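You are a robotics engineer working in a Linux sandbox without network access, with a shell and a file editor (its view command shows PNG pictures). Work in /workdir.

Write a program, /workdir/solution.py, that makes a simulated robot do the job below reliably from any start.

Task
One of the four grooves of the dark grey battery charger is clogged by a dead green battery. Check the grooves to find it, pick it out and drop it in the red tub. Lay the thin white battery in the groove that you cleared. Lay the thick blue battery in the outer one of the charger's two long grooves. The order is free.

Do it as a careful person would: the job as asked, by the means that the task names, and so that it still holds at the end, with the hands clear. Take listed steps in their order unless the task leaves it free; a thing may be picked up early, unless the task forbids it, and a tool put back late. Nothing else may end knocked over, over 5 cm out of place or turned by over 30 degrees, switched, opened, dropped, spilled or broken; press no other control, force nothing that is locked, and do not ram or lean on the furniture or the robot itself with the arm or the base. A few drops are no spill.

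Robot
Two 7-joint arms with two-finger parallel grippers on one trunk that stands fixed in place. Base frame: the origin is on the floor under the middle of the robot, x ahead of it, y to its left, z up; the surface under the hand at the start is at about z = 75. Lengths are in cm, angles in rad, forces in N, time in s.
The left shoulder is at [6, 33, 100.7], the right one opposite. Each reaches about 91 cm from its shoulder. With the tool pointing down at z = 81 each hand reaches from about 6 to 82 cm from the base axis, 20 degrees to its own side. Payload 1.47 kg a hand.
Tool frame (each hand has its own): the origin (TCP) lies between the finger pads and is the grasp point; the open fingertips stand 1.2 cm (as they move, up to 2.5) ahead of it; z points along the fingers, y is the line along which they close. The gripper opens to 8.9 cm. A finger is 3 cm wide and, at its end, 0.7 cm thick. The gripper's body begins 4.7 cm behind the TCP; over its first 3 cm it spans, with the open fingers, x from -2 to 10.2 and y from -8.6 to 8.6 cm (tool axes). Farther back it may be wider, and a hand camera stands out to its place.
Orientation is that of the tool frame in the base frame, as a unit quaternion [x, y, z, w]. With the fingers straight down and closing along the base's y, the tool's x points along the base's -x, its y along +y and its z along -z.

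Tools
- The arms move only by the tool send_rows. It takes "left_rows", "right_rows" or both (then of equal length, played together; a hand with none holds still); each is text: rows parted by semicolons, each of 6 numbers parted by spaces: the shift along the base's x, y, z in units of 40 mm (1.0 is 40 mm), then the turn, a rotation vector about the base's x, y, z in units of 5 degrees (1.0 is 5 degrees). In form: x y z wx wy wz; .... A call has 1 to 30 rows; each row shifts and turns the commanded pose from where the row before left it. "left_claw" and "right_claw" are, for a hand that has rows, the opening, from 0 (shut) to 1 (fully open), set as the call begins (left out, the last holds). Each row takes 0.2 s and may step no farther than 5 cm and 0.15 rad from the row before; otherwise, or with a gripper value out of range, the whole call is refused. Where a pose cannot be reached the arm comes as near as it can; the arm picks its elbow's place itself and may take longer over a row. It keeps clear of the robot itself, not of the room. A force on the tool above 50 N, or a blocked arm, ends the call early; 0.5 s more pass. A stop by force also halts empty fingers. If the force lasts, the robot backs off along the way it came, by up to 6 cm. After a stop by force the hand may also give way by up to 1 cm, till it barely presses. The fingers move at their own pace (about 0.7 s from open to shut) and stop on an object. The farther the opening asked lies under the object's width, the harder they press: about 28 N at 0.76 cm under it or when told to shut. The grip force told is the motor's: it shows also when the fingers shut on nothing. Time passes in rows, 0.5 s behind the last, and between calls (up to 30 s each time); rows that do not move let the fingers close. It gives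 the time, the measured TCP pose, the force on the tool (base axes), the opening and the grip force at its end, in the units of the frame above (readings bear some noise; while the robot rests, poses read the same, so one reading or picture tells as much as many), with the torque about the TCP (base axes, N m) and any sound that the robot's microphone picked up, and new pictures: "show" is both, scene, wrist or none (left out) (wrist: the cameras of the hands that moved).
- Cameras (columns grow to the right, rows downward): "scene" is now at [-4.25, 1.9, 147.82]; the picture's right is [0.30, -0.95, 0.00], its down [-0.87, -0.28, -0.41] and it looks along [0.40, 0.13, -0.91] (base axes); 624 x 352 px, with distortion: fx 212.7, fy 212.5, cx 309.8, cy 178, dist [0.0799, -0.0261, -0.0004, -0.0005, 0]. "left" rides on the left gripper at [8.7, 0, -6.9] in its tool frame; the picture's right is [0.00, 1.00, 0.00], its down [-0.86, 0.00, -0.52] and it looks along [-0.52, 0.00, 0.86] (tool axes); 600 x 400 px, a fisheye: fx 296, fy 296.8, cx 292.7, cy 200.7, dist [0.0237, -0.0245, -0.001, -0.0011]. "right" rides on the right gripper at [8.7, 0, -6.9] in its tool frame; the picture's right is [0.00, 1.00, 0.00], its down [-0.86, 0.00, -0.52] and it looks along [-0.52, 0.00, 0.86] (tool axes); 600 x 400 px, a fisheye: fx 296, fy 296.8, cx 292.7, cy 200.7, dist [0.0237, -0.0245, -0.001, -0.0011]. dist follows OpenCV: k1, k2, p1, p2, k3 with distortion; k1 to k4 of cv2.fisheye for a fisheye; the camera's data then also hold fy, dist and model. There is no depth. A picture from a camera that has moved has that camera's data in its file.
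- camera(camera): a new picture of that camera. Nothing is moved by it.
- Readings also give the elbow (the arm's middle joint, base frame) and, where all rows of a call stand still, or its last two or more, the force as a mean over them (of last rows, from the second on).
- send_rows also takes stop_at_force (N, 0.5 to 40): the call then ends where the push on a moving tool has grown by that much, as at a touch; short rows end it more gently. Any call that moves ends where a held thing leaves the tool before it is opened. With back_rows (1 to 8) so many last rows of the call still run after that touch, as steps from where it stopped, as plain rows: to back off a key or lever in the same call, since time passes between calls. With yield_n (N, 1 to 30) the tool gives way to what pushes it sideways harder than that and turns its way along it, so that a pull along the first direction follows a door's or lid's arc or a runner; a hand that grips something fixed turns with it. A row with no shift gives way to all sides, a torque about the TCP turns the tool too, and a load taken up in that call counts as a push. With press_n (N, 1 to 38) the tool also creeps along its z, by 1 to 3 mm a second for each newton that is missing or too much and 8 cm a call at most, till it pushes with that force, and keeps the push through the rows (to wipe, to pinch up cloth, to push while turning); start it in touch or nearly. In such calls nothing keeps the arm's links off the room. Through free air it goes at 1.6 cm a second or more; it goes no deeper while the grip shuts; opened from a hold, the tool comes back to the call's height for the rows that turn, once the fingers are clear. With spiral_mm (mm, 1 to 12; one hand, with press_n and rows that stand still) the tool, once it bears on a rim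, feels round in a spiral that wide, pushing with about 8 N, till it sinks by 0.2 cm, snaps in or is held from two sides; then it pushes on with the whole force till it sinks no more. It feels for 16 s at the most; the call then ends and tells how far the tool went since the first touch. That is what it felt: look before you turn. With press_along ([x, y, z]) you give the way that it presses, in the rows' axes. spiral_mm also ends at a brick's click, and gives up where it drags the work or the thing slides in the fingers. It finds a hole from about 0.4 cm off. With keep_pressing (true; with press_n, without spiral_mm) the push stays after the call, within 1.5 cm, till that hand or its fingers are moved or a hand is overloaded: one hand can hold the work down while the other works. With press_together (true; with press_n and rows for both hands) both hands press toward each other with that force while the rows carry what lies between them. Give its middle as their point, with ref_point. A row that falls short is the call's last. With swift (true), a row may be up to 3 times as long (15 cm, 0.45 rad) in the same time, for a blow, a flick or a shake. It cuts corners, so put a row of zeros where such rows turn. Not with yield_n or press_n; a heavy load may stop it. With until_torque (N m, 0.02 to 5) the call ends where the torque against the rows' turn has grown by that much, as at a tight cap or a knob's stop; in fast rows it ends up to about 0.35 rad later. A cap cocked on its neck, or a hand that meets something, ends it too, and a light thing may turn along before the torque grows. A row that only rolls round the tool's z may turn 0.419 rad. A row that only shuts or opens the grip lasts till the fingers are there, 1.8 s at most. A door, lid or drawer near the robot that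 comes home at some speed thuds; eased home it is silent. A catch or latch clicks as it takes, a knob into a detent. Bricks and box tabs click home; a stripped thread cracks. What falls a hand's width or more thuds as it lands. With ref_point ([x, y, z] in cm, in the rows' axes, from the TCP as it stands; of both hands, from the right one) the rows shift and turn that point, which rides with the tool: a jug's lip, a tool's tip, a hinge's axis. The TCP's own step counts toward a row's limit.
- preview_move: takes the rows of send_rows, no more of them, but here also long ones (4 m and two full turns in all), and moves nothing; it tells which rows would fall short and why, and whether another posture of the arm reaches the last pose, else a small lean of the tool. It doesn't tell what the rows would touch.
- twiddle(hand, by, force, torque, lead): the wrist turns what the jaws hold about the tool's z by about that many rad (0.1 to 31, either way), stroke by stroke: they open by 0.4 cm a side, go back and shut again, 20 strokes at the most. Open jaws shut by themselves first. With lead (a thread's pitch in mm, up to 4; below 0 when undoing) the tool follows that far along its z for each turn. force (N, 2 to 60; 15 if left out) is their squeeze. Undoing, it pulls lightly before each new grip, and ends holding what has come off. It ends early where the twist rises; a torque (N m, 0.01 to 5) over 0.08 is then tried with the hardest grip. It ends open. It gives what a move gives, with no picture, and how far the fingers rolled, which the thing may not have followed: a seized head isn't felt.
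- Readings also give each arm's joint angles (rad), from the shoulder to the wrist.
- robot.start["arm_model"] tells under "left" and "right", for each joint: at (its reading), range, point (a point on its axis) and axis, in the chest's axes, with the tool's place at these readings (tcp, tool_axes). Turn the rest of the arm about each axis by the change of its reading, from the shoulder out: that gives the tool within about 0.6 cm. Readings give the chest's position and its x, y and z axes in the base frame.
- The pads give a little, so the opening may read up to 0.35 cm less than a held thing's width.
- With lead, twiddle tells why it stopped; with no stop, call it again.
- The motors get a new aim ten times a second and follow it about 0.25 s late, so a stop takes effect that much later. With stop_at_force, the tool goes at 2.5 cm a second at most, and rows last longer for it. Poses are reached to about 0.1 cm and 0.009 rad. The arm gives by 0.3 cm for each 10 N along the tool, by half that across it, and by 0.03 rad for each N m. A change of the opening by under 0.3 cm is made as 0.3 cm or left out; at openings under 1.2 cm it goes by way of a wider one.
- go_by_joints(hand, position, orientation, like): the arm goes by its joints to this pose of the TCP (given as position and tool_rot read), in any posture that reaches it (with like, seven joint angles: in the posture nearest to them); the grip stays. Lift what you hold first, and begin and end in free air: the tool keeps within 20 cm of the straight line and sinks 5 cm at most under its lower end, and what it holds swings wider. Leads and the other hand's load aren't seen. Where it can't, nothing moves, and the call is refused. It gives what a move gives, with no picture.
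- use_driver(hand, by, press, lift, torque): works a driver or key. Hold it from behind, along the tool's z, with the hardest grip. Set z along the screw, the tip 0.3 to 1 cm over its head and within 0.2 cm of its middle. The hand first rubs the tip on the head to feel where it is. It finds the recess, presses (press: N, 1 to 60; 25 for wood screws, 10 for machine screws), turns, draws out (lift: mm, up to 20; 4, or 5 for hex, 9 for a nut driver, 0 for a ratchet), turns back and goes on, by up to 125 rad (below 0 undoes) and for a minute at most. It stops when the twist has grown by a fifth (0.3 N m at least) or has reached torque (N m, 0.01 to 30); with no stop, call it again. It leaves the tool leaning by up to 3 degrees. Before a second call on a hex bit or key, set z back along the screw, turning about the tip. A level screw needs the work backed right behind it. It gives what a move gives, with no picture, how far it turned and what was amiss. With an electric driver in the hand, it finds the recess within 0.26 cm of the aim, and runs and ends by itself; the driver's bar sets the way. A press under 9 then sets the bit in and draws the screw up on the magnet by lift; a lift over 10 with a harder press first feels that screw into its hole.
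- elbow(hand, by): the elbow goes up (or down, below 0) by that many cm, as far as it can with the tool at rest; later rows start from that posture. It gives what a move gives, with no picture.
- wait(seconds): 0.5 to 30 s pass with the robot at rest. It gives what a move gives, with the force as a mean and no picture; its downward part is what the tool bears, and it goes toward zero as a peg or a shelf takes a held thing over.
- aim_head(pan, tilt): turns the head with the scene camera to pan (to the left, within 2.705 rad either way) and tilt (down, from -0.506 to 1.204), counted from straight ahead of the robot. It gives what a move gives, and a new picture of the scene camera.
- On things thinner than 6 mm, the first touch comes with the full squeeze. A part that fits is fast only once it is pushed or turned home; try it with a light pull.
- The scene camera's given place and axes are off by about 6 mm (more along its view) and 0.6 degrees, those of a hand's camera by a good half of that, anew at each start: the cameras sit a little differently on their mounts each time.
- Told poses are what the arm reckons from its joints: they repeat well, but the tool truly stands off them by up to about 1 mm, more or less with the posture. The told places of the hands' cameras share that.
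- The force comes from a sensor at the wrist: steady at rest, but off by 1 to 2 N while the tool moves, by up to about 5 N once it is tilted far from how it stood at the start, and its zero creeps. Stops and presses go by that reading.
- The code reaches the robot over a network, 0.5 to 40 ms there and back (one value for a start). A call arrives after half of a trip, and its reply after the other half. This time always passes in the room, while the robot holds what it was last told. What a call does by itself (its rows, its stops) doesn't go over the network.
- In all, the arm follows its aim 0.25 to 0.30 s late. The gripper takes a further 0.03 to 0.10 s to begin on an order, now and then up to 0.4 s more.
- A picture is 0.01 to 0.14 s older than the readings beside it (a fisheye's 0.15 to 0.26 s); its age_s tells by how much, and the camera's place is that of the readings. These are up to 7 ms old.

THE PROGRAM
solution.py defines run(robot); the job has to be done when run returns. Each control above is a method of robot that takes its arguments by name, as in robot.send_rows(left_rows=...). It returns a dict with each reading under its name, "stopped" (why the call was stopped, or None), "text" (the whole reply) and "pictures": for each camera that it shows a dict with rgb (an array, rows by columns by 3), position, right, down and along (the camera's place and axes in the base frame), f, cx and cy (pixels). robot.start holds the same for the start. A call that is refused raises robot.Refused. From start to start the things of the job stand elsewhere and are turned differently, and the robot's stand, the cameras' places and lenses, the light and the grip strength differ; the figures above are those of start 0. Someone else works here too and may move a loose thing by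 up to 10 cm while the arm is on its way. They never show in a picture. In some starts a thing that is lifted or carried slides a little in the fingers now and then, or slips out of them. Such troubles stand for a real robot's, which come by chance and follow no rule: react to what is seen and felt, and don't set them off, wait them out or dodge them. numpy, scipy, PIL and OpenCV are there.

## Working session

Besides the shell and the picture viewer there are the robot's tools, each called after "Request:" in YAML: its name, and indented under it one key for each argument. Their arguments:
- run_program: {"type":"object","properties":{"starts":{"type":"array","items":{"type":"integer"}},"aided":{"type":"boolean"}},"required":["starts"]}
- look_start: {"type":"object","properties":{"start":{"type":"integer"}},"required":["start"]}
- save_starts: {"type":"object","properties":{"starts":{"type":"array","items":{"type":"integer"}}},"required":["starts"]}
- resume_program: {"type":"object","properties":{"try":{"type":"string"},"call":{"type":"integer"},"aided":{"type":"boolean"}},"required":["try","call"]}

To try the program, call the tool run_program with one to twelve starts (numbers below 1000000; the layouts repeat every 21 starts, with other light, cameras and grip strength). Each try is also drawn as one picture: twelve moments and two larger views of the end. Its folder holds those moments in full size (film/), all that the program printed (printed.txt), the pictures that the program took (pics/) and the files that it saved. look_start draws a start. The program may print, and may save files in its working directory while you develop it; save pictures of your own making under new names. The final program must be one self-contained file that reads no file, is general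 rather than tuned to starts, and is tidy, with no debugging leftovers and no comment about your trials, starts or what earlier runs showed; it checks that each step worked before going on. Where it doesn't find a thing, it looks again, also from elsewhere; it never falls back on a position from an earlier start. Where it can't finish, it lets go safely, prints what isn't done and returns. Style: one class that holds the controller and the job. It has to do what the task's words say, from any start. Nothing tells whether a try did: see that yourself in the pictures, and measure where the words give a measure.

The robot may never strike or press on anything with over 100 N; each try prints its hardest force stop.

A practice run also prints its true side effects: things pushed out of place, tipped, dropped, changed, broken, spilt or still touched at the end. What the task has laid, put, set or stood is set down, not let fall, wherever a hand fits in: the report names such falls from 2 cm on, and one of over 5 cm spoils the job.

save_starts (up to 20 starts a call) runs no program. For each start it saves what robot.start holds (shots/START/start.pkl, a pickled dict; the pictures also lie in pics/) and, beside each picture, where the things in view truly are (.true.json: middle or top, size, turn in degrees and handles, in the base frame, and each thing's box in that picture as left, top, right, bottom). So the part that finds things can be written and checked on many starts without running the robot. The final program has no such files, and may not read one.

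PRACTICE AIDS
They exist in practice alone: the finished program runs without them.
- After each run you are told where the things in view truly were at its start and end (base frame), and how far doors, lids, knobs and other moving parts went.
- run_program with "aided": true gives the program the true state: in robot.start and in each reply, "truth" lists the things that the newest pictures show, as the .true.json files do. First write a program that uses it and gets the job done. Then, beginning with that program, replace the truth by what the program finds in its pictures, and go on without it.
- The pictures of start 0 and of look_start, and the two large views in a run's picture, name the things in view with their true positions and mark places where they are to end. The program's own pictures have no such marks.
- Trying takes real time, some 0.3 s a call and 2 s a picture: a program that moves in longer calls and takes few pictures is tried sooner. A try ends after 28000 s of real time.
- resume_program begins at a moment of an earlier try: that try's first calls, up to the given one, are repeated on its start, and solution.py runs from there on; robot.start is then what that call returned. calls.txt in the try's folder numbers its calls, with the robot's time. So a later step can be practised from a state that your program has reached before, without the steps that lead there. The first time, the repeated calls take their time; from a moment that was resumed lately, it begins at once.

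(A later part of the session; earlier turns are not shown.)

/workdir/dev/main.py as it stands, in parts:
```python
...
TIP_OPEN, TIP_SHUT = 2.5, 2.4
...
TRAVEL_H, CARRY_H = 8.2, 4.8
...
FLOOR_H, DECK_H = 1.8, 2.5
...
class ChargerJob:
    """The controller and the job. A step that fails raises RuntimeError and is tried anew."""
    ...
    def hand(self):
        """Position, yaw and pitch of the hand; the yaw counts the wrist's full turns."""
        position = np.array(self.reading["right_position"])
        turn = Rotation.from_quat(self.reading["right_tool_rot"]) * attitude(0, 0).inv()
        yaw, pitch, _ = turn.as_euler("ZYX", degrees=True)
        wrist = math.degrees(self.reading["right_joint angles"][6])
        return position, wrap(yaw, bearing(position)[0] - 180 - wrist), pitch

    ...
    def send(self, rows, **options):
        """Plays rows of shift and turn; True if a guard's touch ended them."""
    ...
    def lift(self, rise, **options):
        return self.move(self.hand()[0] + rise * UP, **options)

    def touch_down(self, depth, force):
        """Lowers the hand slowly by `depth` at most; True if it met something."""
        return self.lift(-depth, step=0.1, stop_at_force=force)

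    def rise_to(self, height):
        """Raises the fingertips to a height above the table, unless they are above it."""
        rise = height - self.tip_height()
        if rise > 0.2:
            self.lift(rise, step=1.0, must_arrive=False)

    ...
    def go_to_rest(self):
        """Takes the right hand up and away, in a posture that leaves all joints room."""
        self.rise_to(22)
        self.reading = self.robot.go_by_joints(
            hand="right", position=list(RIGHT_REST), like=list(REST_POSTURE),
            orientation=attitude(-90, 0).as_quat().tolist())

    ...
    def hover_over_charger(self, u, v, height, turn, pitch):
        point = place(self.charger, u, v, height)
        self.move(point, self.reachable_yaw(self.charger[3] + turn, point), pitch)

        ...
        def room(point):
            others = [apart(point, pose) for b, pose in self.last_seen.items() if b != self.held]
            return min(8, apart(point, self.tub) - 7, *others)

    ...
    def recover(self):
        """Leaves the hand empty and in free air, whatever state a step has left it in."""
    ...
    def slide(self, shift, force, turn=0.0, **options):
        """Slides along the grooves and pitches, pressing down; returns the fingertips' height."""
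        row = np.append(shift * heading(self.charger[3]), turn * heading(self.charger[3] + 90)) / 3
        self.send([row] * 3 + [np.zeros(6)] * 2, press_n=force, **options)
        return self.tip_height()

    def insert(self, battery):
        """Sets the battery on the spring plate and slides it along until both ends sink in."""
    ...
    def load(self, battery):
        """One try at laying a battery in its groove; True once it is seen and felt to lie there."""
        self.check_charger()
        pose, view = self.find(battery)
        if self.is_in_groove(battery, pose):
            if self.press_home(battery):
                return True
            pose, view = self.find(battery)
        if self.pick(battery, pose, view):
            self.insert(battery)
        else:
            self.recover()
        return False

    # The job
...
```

View /tmp/m2034.png

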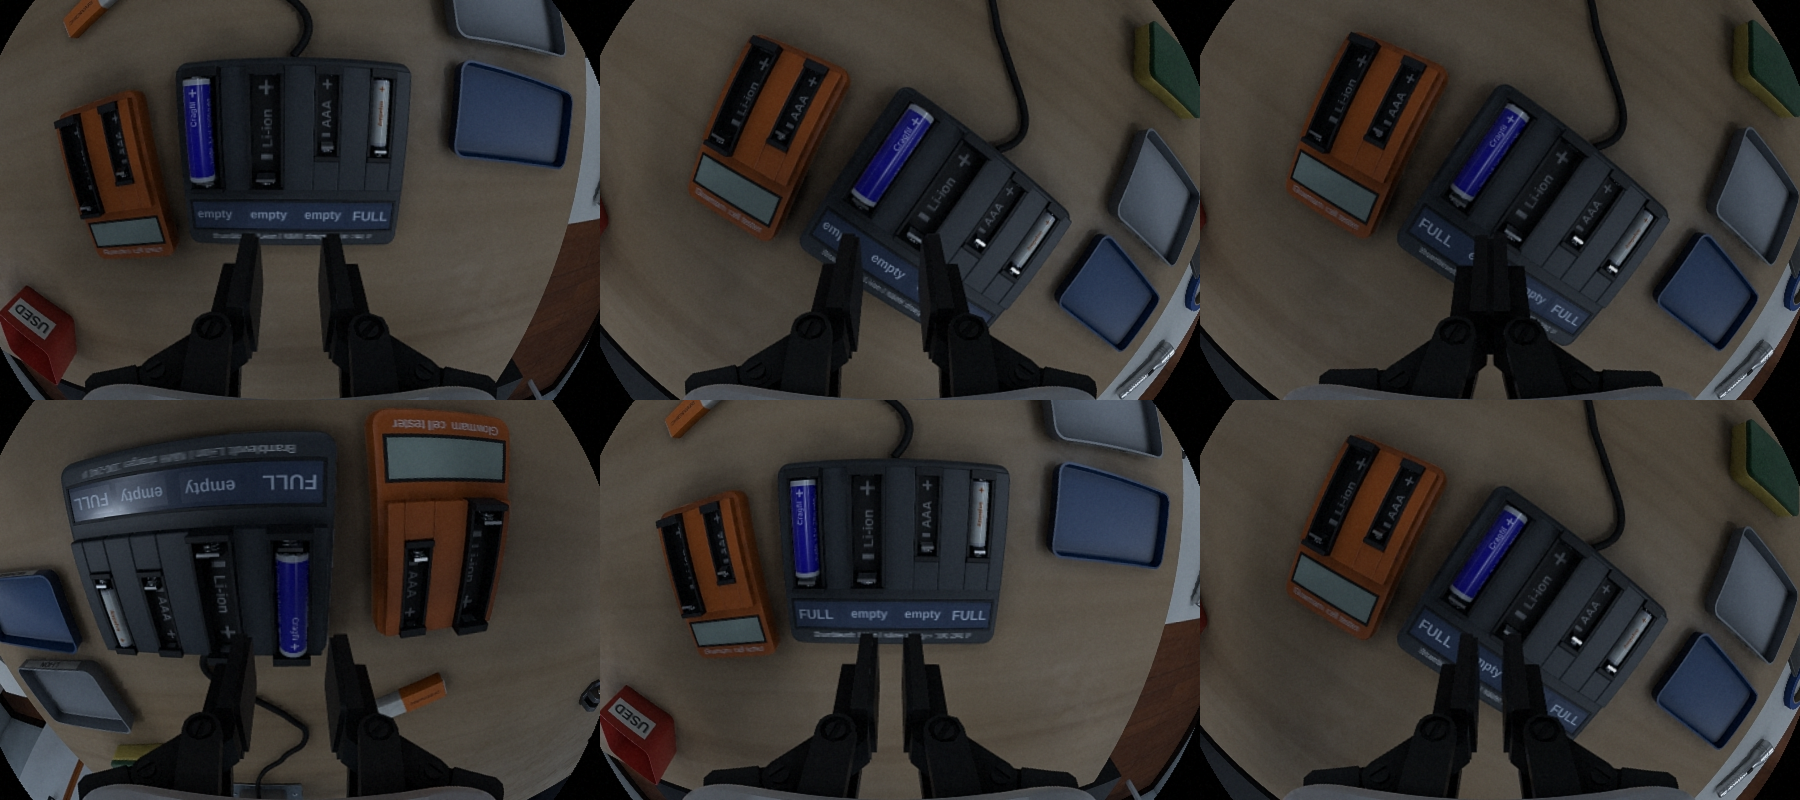

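```bash
cd /workdir && cat > dev/exp12.py <<'EOF'

def run(robot):
    j = ChargerJob(robot)
    def show(tag):
        r = j.reading
        t = [x for x in (r.get('truth') or []) if x['name'] == 'lithium battery']
        print(tag, r['clock'], r['right_position'], r['right_ft_force'], r['stopped'], [(x['centre'], x.get('tilt')) for x in t])
    j.reading = dict(robot.start, **robot.camera(camera='right'))
    show('start')
    j.touch_down(2.2, 2.5); show('touch')
    for k in range(3):
        j.send([np.zeros(6)] * 5, press_n=10); show('press')
    j.lift(2.0); 
    j.reading = dict(j.reading, **robot.camera(camera='right')); show('up')
    j.touch_down(2.6, 2.5); show('touch')
    for k in range(2):
        j.send([np.zeros(6)] * 5, press_n=10); show('press')
    j.lift(3.0)
EOF
cat dev/main.py dev/exp12.py > solution.py
```

```text
(no output)
```

Request:
resume_program:
  try: "032_start2034"
  call: 136
  aided: true

```text
start 2034: the program ran to its end; ended at 288 s after 13 calls; force stops 0; side effects: none; picture: runs/033_start2034/film.png
truly, at the start (base frame, cm): alkaline AAA battery middle [60.0, -12.0, 78.1], turned 2.0 degrees; tub for used batteries top [37.0, 29.2, 75.2], turned 61.0 degrees; rechargeable AAA battery middle [28.5, -12.7, 75.5], turned 24.0 degrees; charger's right small bay top [59.9, -11.7, 76.8], turned -93.0 degrees; lithium battery middle [34.4, -2.6, 75.8], turned 20.0 degrees; charger's left big bay top [59.5, -0.2, 76.8], turned -93.0 degrees; tub for used batteries middle [37.0, 29.2, 78.5], turned 61.0 degrees; battery tester middle [56.0, 8.8, 76.7], turned -86.0 degrees; battery charger middle [57.0, -5.8, 76.7], turned -93.0 degrees
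truly, at the end (base frame, cm): alkaline AAA battery middle [37.0, 29.2, 75.7], turned -114.0 degrees; tub for used batteries top [37.0, 29.2, 75.2], turned 61.0 degrees; rechargeable AAA battery middle [60.0, -11.6, 77.3], turned -3.0 degrees; charger's right small bay top [60.0, -11.7, 76.8], turned -93.0 degrees; lithium battery middle [59.7, -0.1, 77.6], turned -3.0 degrees; charger's left big bay top [59.6, -0.2, 76.8], turned -93.0 degrees; battery spring middle [56.2, 0.0, 77.7], slid to 0.19 (shut 0.0, open 0.3); battery spring middle [56.2, -4.0, 77.7], slid to -0.0 (shut 0.0, open 0.3); battery spring middle [57.2, 6.8, 77.4], slid to -0.0 (shut 0.0, open 0.3); battery charger middle [57.0, -5.8, 76.7], turned -93.0 degrees; battery spring middle [58.0, -8.0, 77.4], slid to -0.0 (shut 0.0, open 0.3); battery tester middle [56.0, 8.8, 76.7], turned -86.0 degrees; battery spring middle [54.9, 10.6, 77.7], slid to -0.0 (shut 0.0, open 0.3); battery spring middle [57.6, -11.5, 77.4], slid to 0.19 (shut 0.0, open 0.3); eraser middle [71.0, 9.5, 75.6], turned -65.0 degrees; battery charger cord middle [76.4, -3.9, 75.8]
truly, parts that move: plus key slides from 0 (shut) to 1 (open) mm: -0 at the start, -0 to -0 on the way, -0 at the end; minus key slides from 0 (shut) to 1 (open) mm: -0 at the start, -0 to -0 on the way, -0 at the end; battery spring slides from 0 (shut) to 3 (open) mm: 1.6 at the start, -0 to 1.9 on the way, 1.9 at the end
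start 267.7 [59.59, -0.26, 82.54] [0.3, 0.4, -0.5] None [([59.6, -0.2, 78.6], 1)]
touch 270.2 [59.64, -0.19, 81.9] [0.5, 0.1, -0.3] stopped in row 10 (right hand): the force on the tool changed by as much as was asked; the commanded pose now lies on the row's line, as far along as the tool got [([59.6, -0.1, 78.6], 1)]
press 271.8 [59.61, -0.1, 80.89] [-2.8, -1.4, 8.6] None [([59.6, -0.1, 77.6], 7)]
press 273.3 [59.61, -0.08, 80.89] [-1.0, -0.6, 8.6] None [([59.6, -0.1, 77.6], 8)]
press 274.9 [59.61, -0.08, 80.89] [-1.5, -1.0, 10.1] None [([59.7, -0.1, 77.6], 8)]
up 277.1 [59.57, -0.15, 82.9] [0.4, 0.4, -0.7] None [([59.7, -0.1, 77.6], 8)]
touch 282.2 [59.59, -0.11, 80.93] [0.3, 0.0, -0.4] stopped in row 23 (right hand): the force on the tool changed by as much as was asked; the commanded pose now lies on the row's line, as far along as the tool got [([59.7, -0.1, 77.6], 8)]
press 283.8 [59.59, -0.05, 80.9] [-3.3, -3.9, 10.4] None [([59.7, -0.1, 77.6], 10)]
press 285.4 [59.6, -0.04, 80.9] [-3.0, -3.4, 8.9] None [([59.7, -0.1, 77.6], 10)]
```

```bash
cd /workdir && cp dev/main.py solution.py && python3 - <<'EOF'
import glob,re,numpy as np
res={'w':[],'b':[]}
for f in sorted(glob.glob('runs/*/log.txt')):
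    L=open(f).read().split('\n')
    for i,l in enumerate(L):
        if 'press_home/slide' in l:
            m=re.search(r'press_home/slide 0 10 (-?[\d.]+)',l)
            if not m: continue
            h=float(m.group(1))
            nxt=next((x for x in L[i:i+4] if 'load/press_home' in x),'')
            k='w' if h<3.1 else 'b'
            d=h+2.5-(1.8+2.4+(1.05 if k=='w' else 1.65))
            res[k].append((round(d,2),f.split('/')[1],nxt[:110]))
for k in res:
    a=sorted(res[k]); print(k,len(a),[x[0] for x in a])
    for x in a[-4:]+a[:2]: print('  ',x)
EOF
grep -h "calibrate table" runs/02[0-9]*/log.txt runs/03*/log.txt | awk '{print $4}' | sort -n | xargs printf "%.2f "
```

```text
w 48 [-0.22, -0.12, -0.11, -0.11, -0.11, -0.1, -0.1, -0.1, -0.09, -0.09, -0.09, -0.09, -0.09, -0.09, -0.09, -0.09, -0.08, -0.08, -0.08, -0.08, -0.08, -0.08, -0.08, -0.08, -0.08, -0.07, -0.07, -0.07, -0.07, -0.07, -0.07, -0.07, -0.07, -0.07, -0.07, -0.06, -0.06, -0.06, -0.06, -0.06, -0.06, -0.06, -0.06, -0.05, -0.05, -0.05, -0.04, -0.03]
   (-0.05, '016_start13', ' 174.2 load/press_home True true uvh [ 3.4  -5.63  2.3 ] yaw 0 tilt 3.0 spr [0.19] chg [ 57.  -10.8  75.   -3.')
   (-0.05, '019_start46', ' 192.3 load/press_home True ')
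   (-0.04, '019_start44', ' 168.6 load/press_home True ')
   (-0.03, '018_start19', ' 201.8 load/press_home True true uvh [ 3.4  -5.63  2.3 ] yaw 0 tilt 13.0 spr [0.19] chg [ 57.  -10.8  75.   -3')
   (-0.22, '019_start47', ' 204.1 load/press_home True ')
   (-0.12, '019_start45', ' 185.3 load/press_home True ')
b 50 [-0.24, -0.13, -0.11, -0.11, -0.1, -0.1, -0.09, -0.09, -0.09, -0.08, -0.08, -0.08, -0.08, -0.08, -0.08, -0.08, -0.08, -0.08, -0.08, -0.08, -0.07, -0.07, -0.07, -0.07, -0.07, -0.07, -0.07, -0.06, -0.06, -0.06, -0.06, -0.06, -0.06, -0.06, -0.06, -0.06, -0.05, -0.05, -0.05, -0.05, -0.05, -0.04, -0.04, 0.0, 0.01, 0.02, 0.08, 0.2, 1.09, 1.11]
   (0.08, '025_start0', ' 195.5 load/press_home False true uvh [ 3.39 -5.53  3.  ] yaw 15 tilt 76.0 spr [] chg [57.  -5.8 75.  -3. ]')
   (0.2, '029_start1008', ' 218.7 load/press_home False true uvh [ 3.41 -5.83  2.8 ] yaw 3 tilt 27.0 spr [] chg [57.  -5.8 75.  -3. ]')
   (1.09, '025_start6', ' 362.9 load/press_home False true uvh [2.2  5.72 3.4 ] yaw 0 tilt 15.0 spr [0.19] chg [57.  -5.8 75.  -3. ]')
   (1.11, '025_start3', ' 386.6 load/press_home False true uvh [2.5  5.69 3.4 ] yaw 1 tilt 15.0 spr [0.19] chg [56.7 -5.8 75.  -2. ]')
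   (-0.24, '016_start10', ' 203.9 load/press_home False true uvh [ 3.4  -5.63  2.8 ] yaw -1 tilt 14.0 spr [] chg [ 62.  -10.8  75.   -3. ')
   (-0.13, '016_start16', ' 293.6 load/press_home True true uvh [2.3  5.83 2.6 ] yaw 0 tilt 6.0 spr [0.19, 0.19] chg [ 57.  -10.8  75.   ')
74.98 74.99 75.01 75.01 75.02 75.02 75.02 75.02 75.03 75.03 75.03 75.03 75.04 75.04 75.04 75.04 75.04 75.04 75.04 75.05 75.05 75.05 75.05 75.05 75.05 75.06 75.06 75.06 75.07 75.07 75.08 75.09 75.10 75.13 
```

```bash
cd /workdir && cat > dev/exp12.py <<'EOF'

def run(robot):
    j = ChargerJob(robot)
    j.reading = dict(robot.start, **robot.camera(camera='right'))
    t = next(x for x in j.reading['truth'] if x['name'] == 'battery charger')
    j.charger = np.array([*t['centre'][:2], 75, t['yaw'] + 90])
    for u, v, turn in ((-1.5, -4.0, -90), (-1.5, -4.0, -90), (-1.0, -3.95, 0), (-1.0, -3.95, 0), (-1.0, -3.95, -180)):
        j.hover_over_charger(u, v, DECK_H + TIP_SHUT + 5, turn, 0)
        j.lift(-3.5, step=0.5, stop_at_force=3)
        j.touch_down(3, 3)
        a = (j.hand()[0][2] - TIP_SHUT - DECK_H, j.reading['right_ft_force'])
        j.slide(0, 10)
        print(turn, 'touch %.2f' % a[0], a[1], 'press %.2f' % (j.hand()[0][2] - TIP_SHUT - DECK_H), j.reading['right_ft_force'])
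        j.rise_to(TRAVEL_H)
EOF
cat dev/main.py dev/exp12.py > solution.py
```

```text
(no output)
```

Request:
resume_program:
  try: "032_start2034"
  call: 15
  aided: true

```text
start 2034: the program ran to its end; ended at 99 s after 31 calls; force stops 0; side effects: none; picture: runs/034_start2034/film.png
truly, at the start (base frame, cm): alkaline AAA battery middle [60.0, -12.0, 78.1], turned 2.0 degrees; tub for used batteries top [37.0, 29.2, 75.2], turned 61.0 degrees; rechargeable AAA battery middle [28.5, -12.7, 75.5], turned 24.0 degrees; charger's right small bay top [59.9, -11.7, 76.8], turned -93.0 degrees; lithium battery middle [34.4, -2.6, 75.8], turned 20.0 degrees; charger's left big bay top [59.5, -0.2, 76.8], turned -93.0 degrees; tub for used batteries middle [37.0, 29.2, 78.5], turned 61.0 degrees; battery tester middle [56.0, 8.8, 76.7], turned -86.0 degrees; battery charger middle [57.0, -5.8, 76.7], turned -93.0 degrees
truly, at the end (base frame, cm): alkaline AAA battery middle [60.0, -12.1, 78.1], turned 3.0 degrees; tub for used batteries top [37.0, 29.2, 75.2], turned 61.0 degrees; rechargeable AAA battery middle [28.5, -12.7, 75.5], turned 24.0 degrees; charger's right small bay top [59.9, -11.7, 76.8], turned -93.0 degrees; lithium battery middle [34.4, -2.6, 75.8], turned 20.0 degrees; charger's left big bay top [59.5, -0.2, 76.8], turned -93.0 degrees; battery spring middle [57.9, -8.1, 77.4], slid to -0.0 (shut 0.0, open 0.3); battery spring middle [57.8, -11.6, 77.4], slid to -0.0 (shut 0.0, open 0.3); battery spring middle [56.1, -4.1, 77.7], slid to -0.0 (shut 0.0, open 0.3); battery charger middle [57.0, -5.8, 76.7], turned -93.0 degrees; battery spring middle [56.3, -0.1, 77.7], slid to -0.0 (shut 0.0, open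 0.3); battery spring middle [57.2, 6.8, 77.4], slid to -0.0 (shut 0.0, open 0.3); tray for rechargeables middle [60.0, -25.0, 75.7], turned -94.0 degrees; battery tester middle [56.0, 8.8, 76.7], turned -86.0 degrees; battery spring middle [54.9, 10.6, 77.7], slid to -0.0 (shut 0.0, open 0.3); tray for lithium batteries middle [70.5, -24.0, 75.9], turned -87.0 degrees
truly, parts that move: plus key slides from 0 (shut) to 1 (open) mm: -0 at the start, -0 to -0 on the way, -0 at the end; minus key slides from 0 (shut) to 1 (open) mm: -0 at the start, -0 to -0 on the way, -0 at the end; battery spring slides from 0 (shut) to 3 (open) mm: -0 at the start, -0 to -0 on the way, -0 at the end
-90 touch 74.93 [0.0, -0.2, 0.0] press 74.92 [-3.4, -1.8, 10.0]
-90 touch 74.92 [0.2, 0.0, 0.2] press 74.91 [-4.3, -2.3, 9.5]
0 touch 74.93 [0.1, 0.0, -0.1] press 74.92 [-4.1, -2.3, 9.3]
0 touch 74.95 [-0.2, 0.1, 0.2] press 74.93 [-3.6, -1.6, 10.0]
-180 touch 74.91 [0.3, 0.2, 0.1] press 74.90 [-4.2, -2.0, 9.2]
```

```bash
cd /workdir && cat > dev/exp12.py <<'EOF'

def run(robot):
    j = ChargerJob(robot)
    j.reading = dict(robot.start, **robot.camera(camera='right'))
    t = next(x for x in j.reading['truth'] if x['name'] == 'battery charger')
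    j.charger = np.array([*t['centre'][:2], 75, t['yaw'] + 90])
    def feel(name, u, v, h):
        j.hover_over_charger(u, v, DECK_H + TIP_SHUT + 3.5, 0, 0)
        j.lift(-1.5, step=0.5, stop_at_force=3)
        j.touch_down(3, 2.5)
        a = j.hand()[0][2] - TIP_SHUT - h
        j.slide(0, 10)
        print(name, 'touch %.2f' % a, 'press %.2f' % (j.hand()[0][2] - TIP_SHUT - h), j.reading['right_grip_width'], j.reading['right_elbow'], j.reading['right_joint angles'])
        j.rise_to(6)
    j.rise_to(6)
    for k in range(2):
        feel('blue', 2.28, 5.7, FLOOR_H + 1.65)
        feel('deck', -1.0, -3.95, DECK_H)
        feel('white', 3.3, -5.7, FLOOR_H + 1.05)
        if k == 0: j.go_to_rest()
EOF
cat dev/main.py dev/exp12.py > solution.py
```

```text
(no output)
```

Request:
resume_program:
  try: "032_start2034"
  call: 136
  aided: true

```text
start 2034: the program ran to its end; ended at 347 s after 40 calls; force stops 0; side effects: none; picture: runs/035_start2034/film.png
truly, at the start (base frame, cm): alkaline AAA battery middle [60.0, -12.0, 78.1], turned 2.0 degrees; tub for used batteries top [37.0, 29.2, 75.2], turned 61.0 degrees; rechargeable AAA battery middle [28.5, -12.7, 75.5], turned 24.0 degrees; charger's right small bay top [59.9, -11.7, 76.8], turned -93.0 degrees; lithium battery middle [34.4, -2.6, 75.8], turned 20.0 degrees; charger's left big bay top [59.5, -0.2, 76.8], turned -93.0 degrees; tub for used batteries middle [37.0, 29.2, 78.5], turned 61.0 degrees; battery tester middle [56.0, 8.8, 76.7], turned -86.0 degrees; battery charger middle [57.0, -5.8, 76.7], turned -93.0 degrees
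truly, at the end (base frame, cm): alkaline AAA battery middle [37.0, 29.2, 75.7], turned -114.0 degrees; tub for used batteries top [37.0, 29.2, 75.2], turned 61.0 degrees; rechargeable AAA battery middle [60.0, -11.6, 77.3], turned -3.0 degrees; charger's right small bay top [60.0, -11.7, 76.8], turned -93.0 degrees; lithium battery middle [59.7, -0.1, 77.6], turned -3.0 degrees; charger's left big bay top [59.6, -0.2, 76.8], turned -93.0 degrees; battery spring middle [57.6, -11.5, 77.4], slid to 0.19 (shut 0.0, open 0.3); battery spring middle [58.0, -8.1, 77.4], slid to -0.0 (shut 0.0, open 0.3); battery charger middle [57.0, -5.8, 76.7], turned -93.0 degrees; battery spring middle [56.2, -4.0, 77.7], slid to -0.0 (shut 0.0, open 0.3); battery spring middle [56.2, 0.0, 77.7], slid to 0.19 (shut 0.0, open 0.3); tray for rechargeables middle [60.0, -25.0, 75.7], turned -94.0 degrees; tray for lithium batteries middle [70.5, -24.0, 75.9], turned -87.0 degrees; battery charger cord middle [76.4, -3.9, 75.8]; battery spring middle [57.2, 6.8, 77.4], slid to -0.0 (shut 0.0, open 0.3); battery tester middle [56.0, 8.8, 76.7], turned -86.0 degrees
truly, parts that move: battery spring slides from 0 (shut) to 3 (open) mm: 1.6 at the start, -0 to 1.9 on the way, -0 at the end
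blue touch 76.01 press 75.04 0.0 [34.19, -33.91, 110.2] [2.93, -1.187, -1.888, 1.417, -1.131, 1.34, -1.995]
deck touch 75.09 press 75.09 0.0 [31.21, -43.31, 112.6] [2.566, -1.108, -1.817, 1.813, -1.159, 1.246, -1.977]
white touch 75.10 press 75.02 0.0 [31.93, -42.69, 111.61] [2.599, -1.141, -1.841, 1.67, -1.152, 1.283, -2.087]
blue touch 74.91 press 74.88 0.0 [27.79, -24.4, 119.1] [0.302, 0.737, 0.323, 1.496, -0.258, 0.944, -2.391]
deck touch 74.94 press 74.93 0.0 [24.38, -28.91, 123.78] [0.129, 0.515, 0.34, 1.892, -0.241, 0.778, -2.489]
white touch 74.88 press 74.87 0.0 [26.41, -29.4, 122.02] [0.091, 0.602, 0.332, 1.74, -0.251, 0.845, -2.555]
```

```bash
cd /workdir && python3 - <<'EOF'
s=open('dev/main.py').read()
old='''            self.insert(battery)
        else:
            self.recover()
        return False
'''
new='''            self.insert(battery)
        self.recover()
        return False
'''
assert s.count(old)==1
s=s.replace(old,new)
old='''        """Takes the right hand up and away, in a posture that leaves all joints room."""
'''
new='''        """Takes the right hand up and away, in a posture that leaves all joints room.

        Told heights vary with the posture, so the hand sets out from here to feel a height.
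        """
'''
assert s.count(old)==1
s=s.replace(old,new)
open('dev/main.py','w').write(s)
EOF
cp dev/main.py dev/main_v6.py; diff dev/main_v5.py dev/main_v6.py; cat dev/main.py dev/tail.py > solution.py
```

```text
464c464,467
<         """Takes the right hand up and away, in a posture that leaves all joints room."""
---
>         """Takes the right hand up and away, in a posture that leaves all joints room.
> 
>         Told heights vary with the posture, so the hand sets out from here to feel a height.
>         """
896,897c899
<         else:
<             self.recover()
---
>         self.recover()
```

Request:
run_program:
  starts: [2034,47,2037,2038,2039,2040]

```text
start 2034: the program ran to its end; ended at 281 s after 142 calls; force stops 0; side effects: none; picture: runs/036_start2034/film.png
truly, at the start (base frame, cm): alkaline AAA battery middle [60.0, -12.0, 78.1], turned 2.0 degrees; tub for used batteries top [37.0, 29.2, 75.2], turned 61.0 degrees; rechargeable AAA battery middle [28.5, -12.7, 75.5], turned 24.0 degrees; charger's right small bay top [59.9, -11.7, 76.8], turned -93.0 degrees; lithium battery middle [34.4, -2.6, 75.8], turned 20.0 degrees; charger's left big bay top [59.5, -0.2, 76.8], turned -93.0 degrees; tub for used batteries middle [37.0, 29.2, 78.5], turned 61.0 degrees; battery tester middle [56.0, 8.8, 76.7], turned -86.0 degrees; battery charger middle [57.0, -5.8, 76.7], turned -93.0 degrees
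truly, at the end (base frame, cm): alkaline AAA battery middle [36.6, 29.2, 75.7], turned -113.0 degrees; tub for used batteries top [37.0, 29.2, 75.2], turned 61.0 degrees; rechargeable AAA battery middle [60.0, -11.6, 77.3], turned -3.0 degrees; charger's right small bay top [59.9, -11.7, 76.8], turned -93.0 degrees; lithium battery middle [59.6, -0.2, 77.6], turned -3.0 degrees; charger's left big bay top [59.5, -0.3, 76.8], turned -93.0 degrees; battery spring middle [57.6, -11.6, 77.4], slid to 0.19 (shut 0.0, open 0.3); battery spring middle [58.0, -8.1, 77.4], slid to -0.0 (shut 0.0, open 0.3); tray for rechargeables middle [60.0, -25.0, 75.7], turned -94.0 degrees; battery spring middle [56.1, -4.1, 77.7], slid to -0.0 (shut 0.0, open 0.3); battery charger middle [57.0, -5.8, 76.7], turned -93.0 degrees; battery spring middle [56.1, -0.1, 77.7], slid to 0.19 (shut 0.0, open 0.3); tray for lithium batteries middle [70.5, -24.0, 75.9], turned -87.0 degrees; battery spring middle [57.2, 6.8, 77.4], slid to -0.0 (shut 0.0, open 0.3); battery spring middle [54.9, 10.6, 77.7], slid to -0.0 (shut 0.0, open 0.3); battery tester middle [56.0, 8.8, 76.7], turned -86.0 degrees
truly, parts that move: plus key slides from 0 (shut) to 1 (open) mm: -0 at the start, -0 to -0 on the way, -0 at the end; minus key slides from 0 (shut) to 1 (open) mm: -0 at the start, -0 to -0 on the way, -0 at the end; battery spring slides from 0 (shut) to 3 (open) mm: -0 at the start, -0 to 2.1 on the way, -0 at the end
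t 281.4 pics 28

start 47: the program ran to its end; ended at 310 s after 150 calls; force stops 0; side effects: none; picture: runs/036_start47/film.png
truly, at the start (base frame, cm): alkaline AAA battery middle [65.0, -22.0, 78.1], turned 2.0 degrees; tub for used batteries top [30.6, 2.7, 75.2], turned -133.0 degrees; rechargeable AAA battery middle [43.1, -24.8, 75.5], turned 25.0 degrees; charger's right small bay top [64.9, -21.7, 76.8], turned -93.0 degrees; lithium battery middle [41.5, -14.1, 75.8], turned -165.0 degrees; charger's left big bay top [64.5, -10.2, 76.8], turned -93.0 degrees; tub for used batteries middle [30.6, 2.7, 78.5], turned -133.0 degrees; battery tester middle [61.0, -1.2, 76.7], turned -86.0 degrees; battery charger middle [62.0, -15.8, 76.7], turned -93.0 degrees; tray for rechargeables middle [65.0, -35.0, 75.7], turned -94.0 degrees; eraser middle [76.0, -0.5, 75.6], turned -65.0 degrees
truly, at the end (base frame, cm): alkaline AAA battery middle [30.4, 2.7, 75.7], turned -125.0 degrees; tub for used batteries top [30.6, 2.7, 75.2], turned -133.0 degrees; rechargeable AAA battery middle [65.1, -21.6, 77.3], turned -3.0 degrees; charger's right small bay top [65.0, -21.7, 76.8], turned -93.0 degrees; lithium battery middle [64.6, -10.1, 77.6], turned -3.0 degrees; charger's left big bay top [64.5, -10.2, 76.8], turned -93.0 degrees; battery spring middle [61.1, -14.1, 77.7], slid to -0.0 (shut 0.0, open 0.3); battery spring middle [61.2, -10.1, 77.7], slid to 0.19 (shut 0.0, open 0.3); battery charger middle [62.0, -15.8, 76.7], turned -93.0 degrees; battery spring middle [62.2, -3.2, 77.4], slid to -0.0 (shut 0.0, open 0.3); battery spring middle [59.9, 0.6, 77.7], slid to -0.0 (shut 0.0, open 0.3); battery tester middle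 [61.0, -1.2, 76.7], turned -86.0 degrees; tub for used batteries middle [30.6, 2.7, 78.5], turned -133.0 degrees; tray for rechargeables middle [65.0, -35.0, 75.7], turned -94.0 degrees; gold remote middle [38.5, 78.2, 75.9], turned -28.0 degrees; tray for lithium batteries middle [75.5, -34.0, 75.9], turned -87.0 degrees
truly, parts that move: battery spring slides from 0 (shut) to 3 (open) mm: -0 at the start, -0 to 2 on the way, -0 at the end; minus key slides from 0 (shut) to 1 (open) mm: -0 at the start, -0 to -0 on the way, -0 at the end; plus key slides from 0 (shut) to 1 (open) mm: -0 at the start, -0 to -0 on the way, -0 at the end; battery cover slides from 0 (shut) to 54 (open) mm: 0 at the start, 0 to 0 on the way, 0 at the end
t 310.0 pics 30

start 2037: the program ran to its end; ended at 299 s after 150 calls; force stops 0; side effects: none; picture: runs/036_start2037/film.png
truly, at the start (base frame, cm): alkaline AAA battery middle [60.0, -12.0, 78.1], turned 2.0 degrees; tub for used batteries top [26.8, 35.6, 75.2], turned 158.0 degrees; rechargeable AAA battery middle [39.5, -19.1, 75.5], turned 112.0 degrees; charger's right small bay top [59.9, -11.7, 76.8], turned -93.0 degrees; lithium battery middle [32.0, 2.1, 75.8], turned -119.0 degrees; charger's left big bay top [59.5, -0.2, 76.8], turned -93.0 degrees; battery tester middle [56.0, 8.8, 76.7], turned -86.0 degrees; tub for used batteries middle [26.8, 35.6, 78.5], turned 158.0 degrees; battery charger middle [57.0, -5.8, 76.7], turned -93.0 degrees; tray for rechargeables middle [60.0, -25.0, 75.7], turned -94.0 degrees; eraser middle [71.0, 9.5, 75.6], turned -65.0 degrees
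truly, at the end (base frame, cm): alkaline AAA battery middle [26.5, 36.0, 75.7], turned -108.0 degrees; tub for used batteries top [26.8, 35.6, 75.2], turned 158.0 degrees; rechargeable AAA battery middle [60.1, -11.6, 77.3], turned -3.0 degrees; charger's right small bay top [60.0, -11.7, 76.8], turned -93.0 degrees; lithium battery middle [59.6, -0.1, 77.6], turned -3.0 degrees; charger's left big bay top [59.5, -0.2, 76.8], turned -93.0 degrees; battery spring middle [57.6, -11.5, 77.4], slid to 0.18 (shut 0.0, open 0.3); battery spring middle [58.0, -8.1, 77.4], slid to -0.0 (shut 0.0, open 0.3); battery spring middle [56.1, -4.1, 77.7], slid to -0.0 (shut 0.0, open 0.3); tray for rechargeables middle [60.0, -25.0, 75.7], turned -94.0 degrees; battery charger middle [57.0, -5.8, 76.7], turned -93.0 degrees; battery spring middle [56.1, -0.1, 77.7], slid to 0.19 (shut 0.0, open 0.3); tray for lithium batteries middle [70.5, -24.0, 75.9], turned -87.0 degrees; battery spring middle [57.2, 6.8, 77.4], slid to -0.0 (shut 0.0, open 0.3); battery spring middle [54.9, 10.6, 77.7], slid to -0.0 (shut 0.0, open 0.3); battery tester middle [56.0, 8.8, 76.7], turned -86.0 degrees
truly, parts that move: plus key slides from 0 (shut) to 1 (open) mm: -0 at the start, -0 to -0 on the way, -0 at the end; minus key slides from 0 (shut) to 1 (open) mm: -0 at the start, -0 to -0 on the way, -0 at the end; clean key slides from 0 (shut) to 1 (open) mm: -0 at the start, -0 to -0 on the way, -0 at the end; timer key slides from 0 (shut) to 1 (open) mm: -0 at the start, -0 to -0 on the way, -0 at the end; eco key slides from 0 (shut) to 1 (open) mm: -0 at the start, -0 to -0 on the way, -0 at the end; battery spring slides from 0 (shut) to 3 (open) mm: -0 at the start, -0 to 2 on the way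, -0 at the end; battery cover slides from 0 (shut) to 54 (open) mm: 0 at the start, 0 to 0 on the way, 0 at the end
t 298.7 pics 28

start 2038: the program ran to its end; ended at 293 s after 142 calls; force stops 0; side effects: none; picture: runs/036_start2038/film.png
truly, at the start (base frame, cm): alkaline AAA battery middle [60.0, -17.0, 78.1], turned 2.0 degrees; tub for used batteries top [34.6, 11.3, 75.2], turned 176.0 degrees; rechargeable AAA battery middle [39.9, -17.4, 75.5], turned 85.0 degrees; charger's right small bay top [59.9, -16.7, 76.8], turned -93.0 degrees; lithium battery middle [41.5, -6.5, 75.8], turned -26.0 degrees; charger's left big bay top [59.5, -5.2, 76.8], turned -93.0 degrees; tub for used batteries middle [34.6, 11.3, 78.5], turned 176.0 degrees; battery tester middle [56.0, 3.8, 76.7], turned -86.0 degrees; battery charger middle [57.0, -10.8, 76.7], turned -93.0 degrees; tray for rechargeables middle [60.0, -30.0, 75.7], turned -94.0 degrees
truly, at the end (base frame, cm): alkaline AAA battery middle [34.5, 11.2, 75.7], turned -123.0 degrees; tub for used batteries top [34.6, 11.3, 75.2], turned 176.0 degrees; rechargeable AAA battery middle [60.0, -16.6, 77.3], turned -3.0 degrees; charger's right small bay top [60.0, -16.7, 76.8], turned -93.0 degrees; lithium battery middle [59.6, -5.2, 77.6], turned -3.0 degrees; charger's left big bay top [59.5, -5.2, 76.8], turned -93.0 degrees; battery spring middle [58.0, -13.1, 77.4], slid to -0.0 (shut 0.0, open 0.3); battery spring middle [56.1, -9.1, 77.7], slid to -0.0 (shut 0.0, open 0.3); battery charger middle [57.0, -10.8, 76.7], turned -93.0 degrees; battery spring middle [56.1, -5.1, 77.7], slid to 0.19 (shut 0.0, open 0.3); tray for rechargeables middle [60.0, -30.0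, 75.7], turned -94.0 degrees; battery spring middle [57.2, 1.8, 77.4], slid to -0.0 (shut 0.0, open 0.3); battery spring middle [54.9, 5.6, 77.7], slid to -0.0 (shut 0.0, open 0.3); battery tester middle [56.0, 3.8, 76.7], turned -86.0 degrees; tray for lithium batteries middle [70.5, -29.0, 75.9], turned -87.0 degrees; plus key middle [32.7, 79.9, 76.9], slid to -0.0 (shut 0.0, open 0.1)
truly, parts that move: plus key slides from 0 (shut) to 1 (open) mm: -0 at the start, -0 to -0 on the way, -0 at the end; power key slides from 0 (shut) to 1 (open) mm: -0 at the start, -0 to -0 on the way, -0 at the end; battery spring slides from 0 (shut) to 3 (open) mm: -0 at the start, -0 to 2 on the way, -0 at the end
t 292.6 pics 27

start 2039: the program ran to its end; ended at 279 s after 142 calls; force stops 0; side effects: none; picture: runs/036_start2039/film.png
truly, at the start (base frame, cm): alkaline AAA battery middle [60.0, -12.0, 78.1], turned 2.0 degrees; tub for used batteries top [38.9, 14.8, 75.2], turned 122.0 degrees; rechargeable AAA battery middle [32.1, -11.8, 75.5], turned 20.0 degrees; charger's right small bay top [59.9, -11.7, 76.8], turned -93.0 degrees; lithium battery middle [40.1, -2.7, 75.8], turned -141.0 degrees; charger's left big bay top [59.5, -0.2, 76.8], turned -93.0 degrees; tub for used batteries middle [38.9, 14.8, 78.5], turned 122.0 degrees; battery tester middle [56.0, 8.8, 76.7], turned -86.0 degrees; battery spring middle [56.1, -4.1, 77.7], slid to -0.0 (shut 0.0, open 0.3); battery charger middle [57.0, -5.8, 76.7], turned -93.0 degrees; eraser middle [71.0, 9.5, 75.6], turned -65.0 degrees; tray for rechargeables middle [60.0, -25.0, 75.7], turned -94.0 degrees
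truly, at the end (base frame, cm): alkaline AAA battery middle [39.0, 14.6, 75.7], turned -125.0 degrees; tub for used batteries top [38.9, 14.8, 75.2], turned 122.0 degrees; rechargeable AAA battery middle [60.0, -11.6, 77.3], turned -3.0 degrees; charger's right small bay top [59.9, -11.7, 76.8], turned -93.0 degrees; lithium battery middle [59.6, -0.1, 77.6], turned -3.0 degrees; charger's left big bay top [59.5, -0.3, 76.8], turned -93.0 degrees; battery spring middle [57.6, -11.6, 77.4], slid to 0.18 (shut 0.0, open 0.3); battery spring middle [58.0, -8.1, 77.4], slid to -0.0 (shut 0.0, open 0.3); battery spring middle [56.1, -4.1, 77.7], slid to -0.0 (shut 0.0, open 0.3); tray for rechargeables middle [60.0, -25.0, 75.7], turned -94.0 degrees; battery charger middle [57.0, -5.8, 76.7], turned -93.0 degrees; battery spring middle [56.1, -0.1, 77.7], slid to 0.19 (shut 0.0, open 0.3); tray for lithium batteries middle [70.5, -24.0, 75.9], turned -87.0 degrees; battery spring middle [57.2, 6.8, 77.4], slid to -0.0 (shut 0.0, open 0.3); battery spring middle [54.9, 10.6, 77.7], slid to -0.0 (shut 0.0, open 0.3); battery tester middle [56.0, 8.8, 76.7], turned -86.0 degrees
truly, parts that move: battery spring slides from 0 (shut) to 3 (open) mm: -0 at the start, -0 to 2.1 on the way, -0 at the end
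t 278.6 pics 28

start 2040: the program ran to its end; ended at 298 s after 148 calls; force stops 0; side effects: none; picture: runs/036_start2040/film.png
truly, at the start (base frame, cm): alkaline AAA battery middle [60.0, -12.0, 78.1], turned 2.0 degrees; tub for used batteries top [35.7, 27.6, 75.2], turned -18.0 degrees; rechargeable AAA battery middle [33.4, -15.6, 75.5], turned 58.0 degrees; charger's right small bay top [59.9, -11.7, 76.8], turned -93.0 degrees; lithium battery middle [37.7, 3.8, 75.8], turned -87.0 degrees; charger's left big bay top [59.5, -0.2, 76.8], turned -93.0 degrees; tub for used batteries middle [35.7, 27.6, 78.5], turned -18.0 degrees; battery spring middle [54.9, 10.6, 77.7], slid to -0.0 (shut 0.0, open 0.3); battery charger middle [57.0, -5.8, 76.7], turned -93.0 degrees; battery spring middle [56.3, -0.1, 77.7], slid to -0.0 (shut 0.0, open 0.3); tray for rechargeables middle [60.0, -25.0, 75.7], turned -94.0 degrees; battery tester middle [56.0, 8.8, 76.7], turned -86.0 degrees; tray for lithium batteries middle [70.5, -24.0, 75.9], turned -87.0 degrees; eraser middle [71.0, 9.5, 75.6], turned -65.0 degrees
truly, at the end (base frame, cm): alkaline AAA battery middle [35.7, 27.4, 75.7], turned -118.0 degrees; tub for used batteries top [35.7, 27.6, 75.2], turned -18.0 degrees; rechargeable AAA battery middle [60.0, -11.6, 77.3], turned -3.0 degrees; charger's right small bay top [60.0, -11.7, 76.8], turned -93.0 degrees; lithium battery middle [59.6, -0.2, 77.6], turned -3.0 degrees; charger's left big bay top [59.5, -0.2, 76.8], turned -93.0 degrees; battery spring middle [57.6, -11.5, 77.4], slid to 0.19 (shut 0.0, open 0.3); battery spring middle [58.0, -8.1, 77.4], slid to -0.0 (shut 0.0, open 0.3); battery spring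 middle [56.1, -4.1, 77.7], slid to -0.0 (shut 0.0, open 0.3); tray for rechargeables middle [60.0, -25.0, 75.7], turned -94.0 degrees; battery charger middle [57.0, -5.8, 76.7], turned -93.0 degrees; battery spring middle [56.1, -0.1, 77.7], slid to 0.19 (shut 0.0, open 0.3); tray for lithium batteries middle [70.5, -24.0, 75.9], turned -87.0 degrees; battery spring middle [57.2, 6.8, 77.4], slid to -0.0 (shut 0.0, open 0.3); battery spring middle [54.9, 10.6, 77.7], slid to -0.0 (shut 0.0, open 0.3); battery tester middle [56.0, 8.8, 76.7], turned -86.0 degrees
truly, parts that move: battery spring slides from 0 (shut) to 3 (open) mm: -0 at the start, -0 to 2 on the way, -0 at the end; plus key slides from 0 (shut) to 1 (open) mm: -0 at the start, -0 to -0 on the way, -0 at the end
t 297.8 pics 28
```

```bash
cd /workdir && for f in runs/036_*/log.txt; do echo "== $f"; grep -E "calibrate table|press_home/slide|EXC|load/press_home" $f | cut -c1-110; grep -c "insert/slide" $f; done; cp dev/main.py solution.py; md5sum solution.py; python3 -m pyflakes solution.py 2>&1 | head; awk 'length>100' solution.py | wc -l
```

```text
== runs/036_start2034/log.txt
  38.9 calibrate table 74.94999999999999 mount [ 0.1   0.06 -0.09  0.09  0.01 -0.07] charger [56.93 -5.84 74.9
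 183.6 press_home/slide 0 10 2.69 [-2.9, -0.3, 9.4] Ty 0.15 [ 3.36 -5.57  5.19]
 186.3 load/press_home True 
 272.3 press_home/slide 0 10 3.28 [-1.9, -1.0, 9.1] Ty 0.15 [2.32 5.78 5.78]
 275.0 load/press_home True 
16
== runs/036_start2037/log.txt
  38.9 calibrate table 75.03 mount [-0.06 -0.13 -0.06  0.    0.08 -0.05] charger [56.93 -5.67 75.03 -2.87] 
 198.0 press_home/slide 0 10 2.70 [-2.5, -0.7, 9.5] Ty 0.04 [ 3.36 -5.63  5.2 ]
 200.6 load/press_home True 
 289.3 press_home/slide 0 10 3.32 [-2.7, -1.8, 7.5] Ty 0.05 [2.34 5.79 5.82]
 291.8 load/press_home True 
22
== runs/036_start2038/log.txt
  39.2 calibrate table 75.08999999999999 mount [-0.23 -0.12  0.32  0.07  0.31 -0.13] charger [ 57.11 -10.92  7
 193.0 press_home/slide 0 10 2.66 [-3.8, 0.0, 10.2] Ty 0.14 [ 3.34 -5.58  5.16]
 195.8 load/press_home True 
 283.5 press_home/slide 0 10 3.27 [-2.7, -0.9, 8.2] Ty 0.05 [2.32 5.77 5.77]
 286.3 load/press_home True 
17
== runs/036_start2039/log.txt
  38.9 calibrate table 75.05999999999999 mount [ 0.12 -0.23 -0.48 -0.23  0.23  0.15] charger [57.1  -5.73 75.0
 182.7 press_home/slide 0 10 2.70 [-2.4, -1.6, 9.9] Ty 0.14 [ 3.37 -5.57  5.2 ]
 185.4 load/press_home True 
 268.9 press_home/slide 0 10 3.29 [-3.3, -2.8, 8.5] Ty 0.06 [2.35 5.75 5.79]
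 271.6 load/press_home True 
16
== runs/036_start2040/log.txt
  39.2 calibrate table 75.03999999999999 mount [ 0.01  0.24  0.42 -0.29 -0.12  0.32] charger [57.   -5.85 75.0
 198.2 press_home/slide 0 10 2.66 [-4.0, -0.6, 10.2] Ty 0.11 [ 3.31 -5.56  5.16]
 200.9 load/press_home True 
 288.9 press_home/slide 0 10 3.24 [-2.4, -0.5, 9.7] Ty 0.13 [2.28 5.77 5.74]
 291.6 load/press_home True 
20
== runs/036_start47/log.txt
  39.4 calibrate table 75.08999999999999 mount [ 0.22 -0.14 -0.46 -0.46 -0.02  0.14] charger [ 61.98 -15.68  7
 210.3 press_home/slide 0 10 2.69 [-3.0, -1.3, 9.7] Ty 0.11 [ 3.39 -5.73  5.19]
 213.0 load/press_home True 
 300.8 press_home/slide 0 10 3.28 [-1.9, -1.7, 6.7] Ty 0.11 [2.25 5.74 5.78]
 303.5 load/press_home True 
20
843093dca5eb970a91e10bb28aece92d  solution.py
python3.13: No module named pyflakes
0
```

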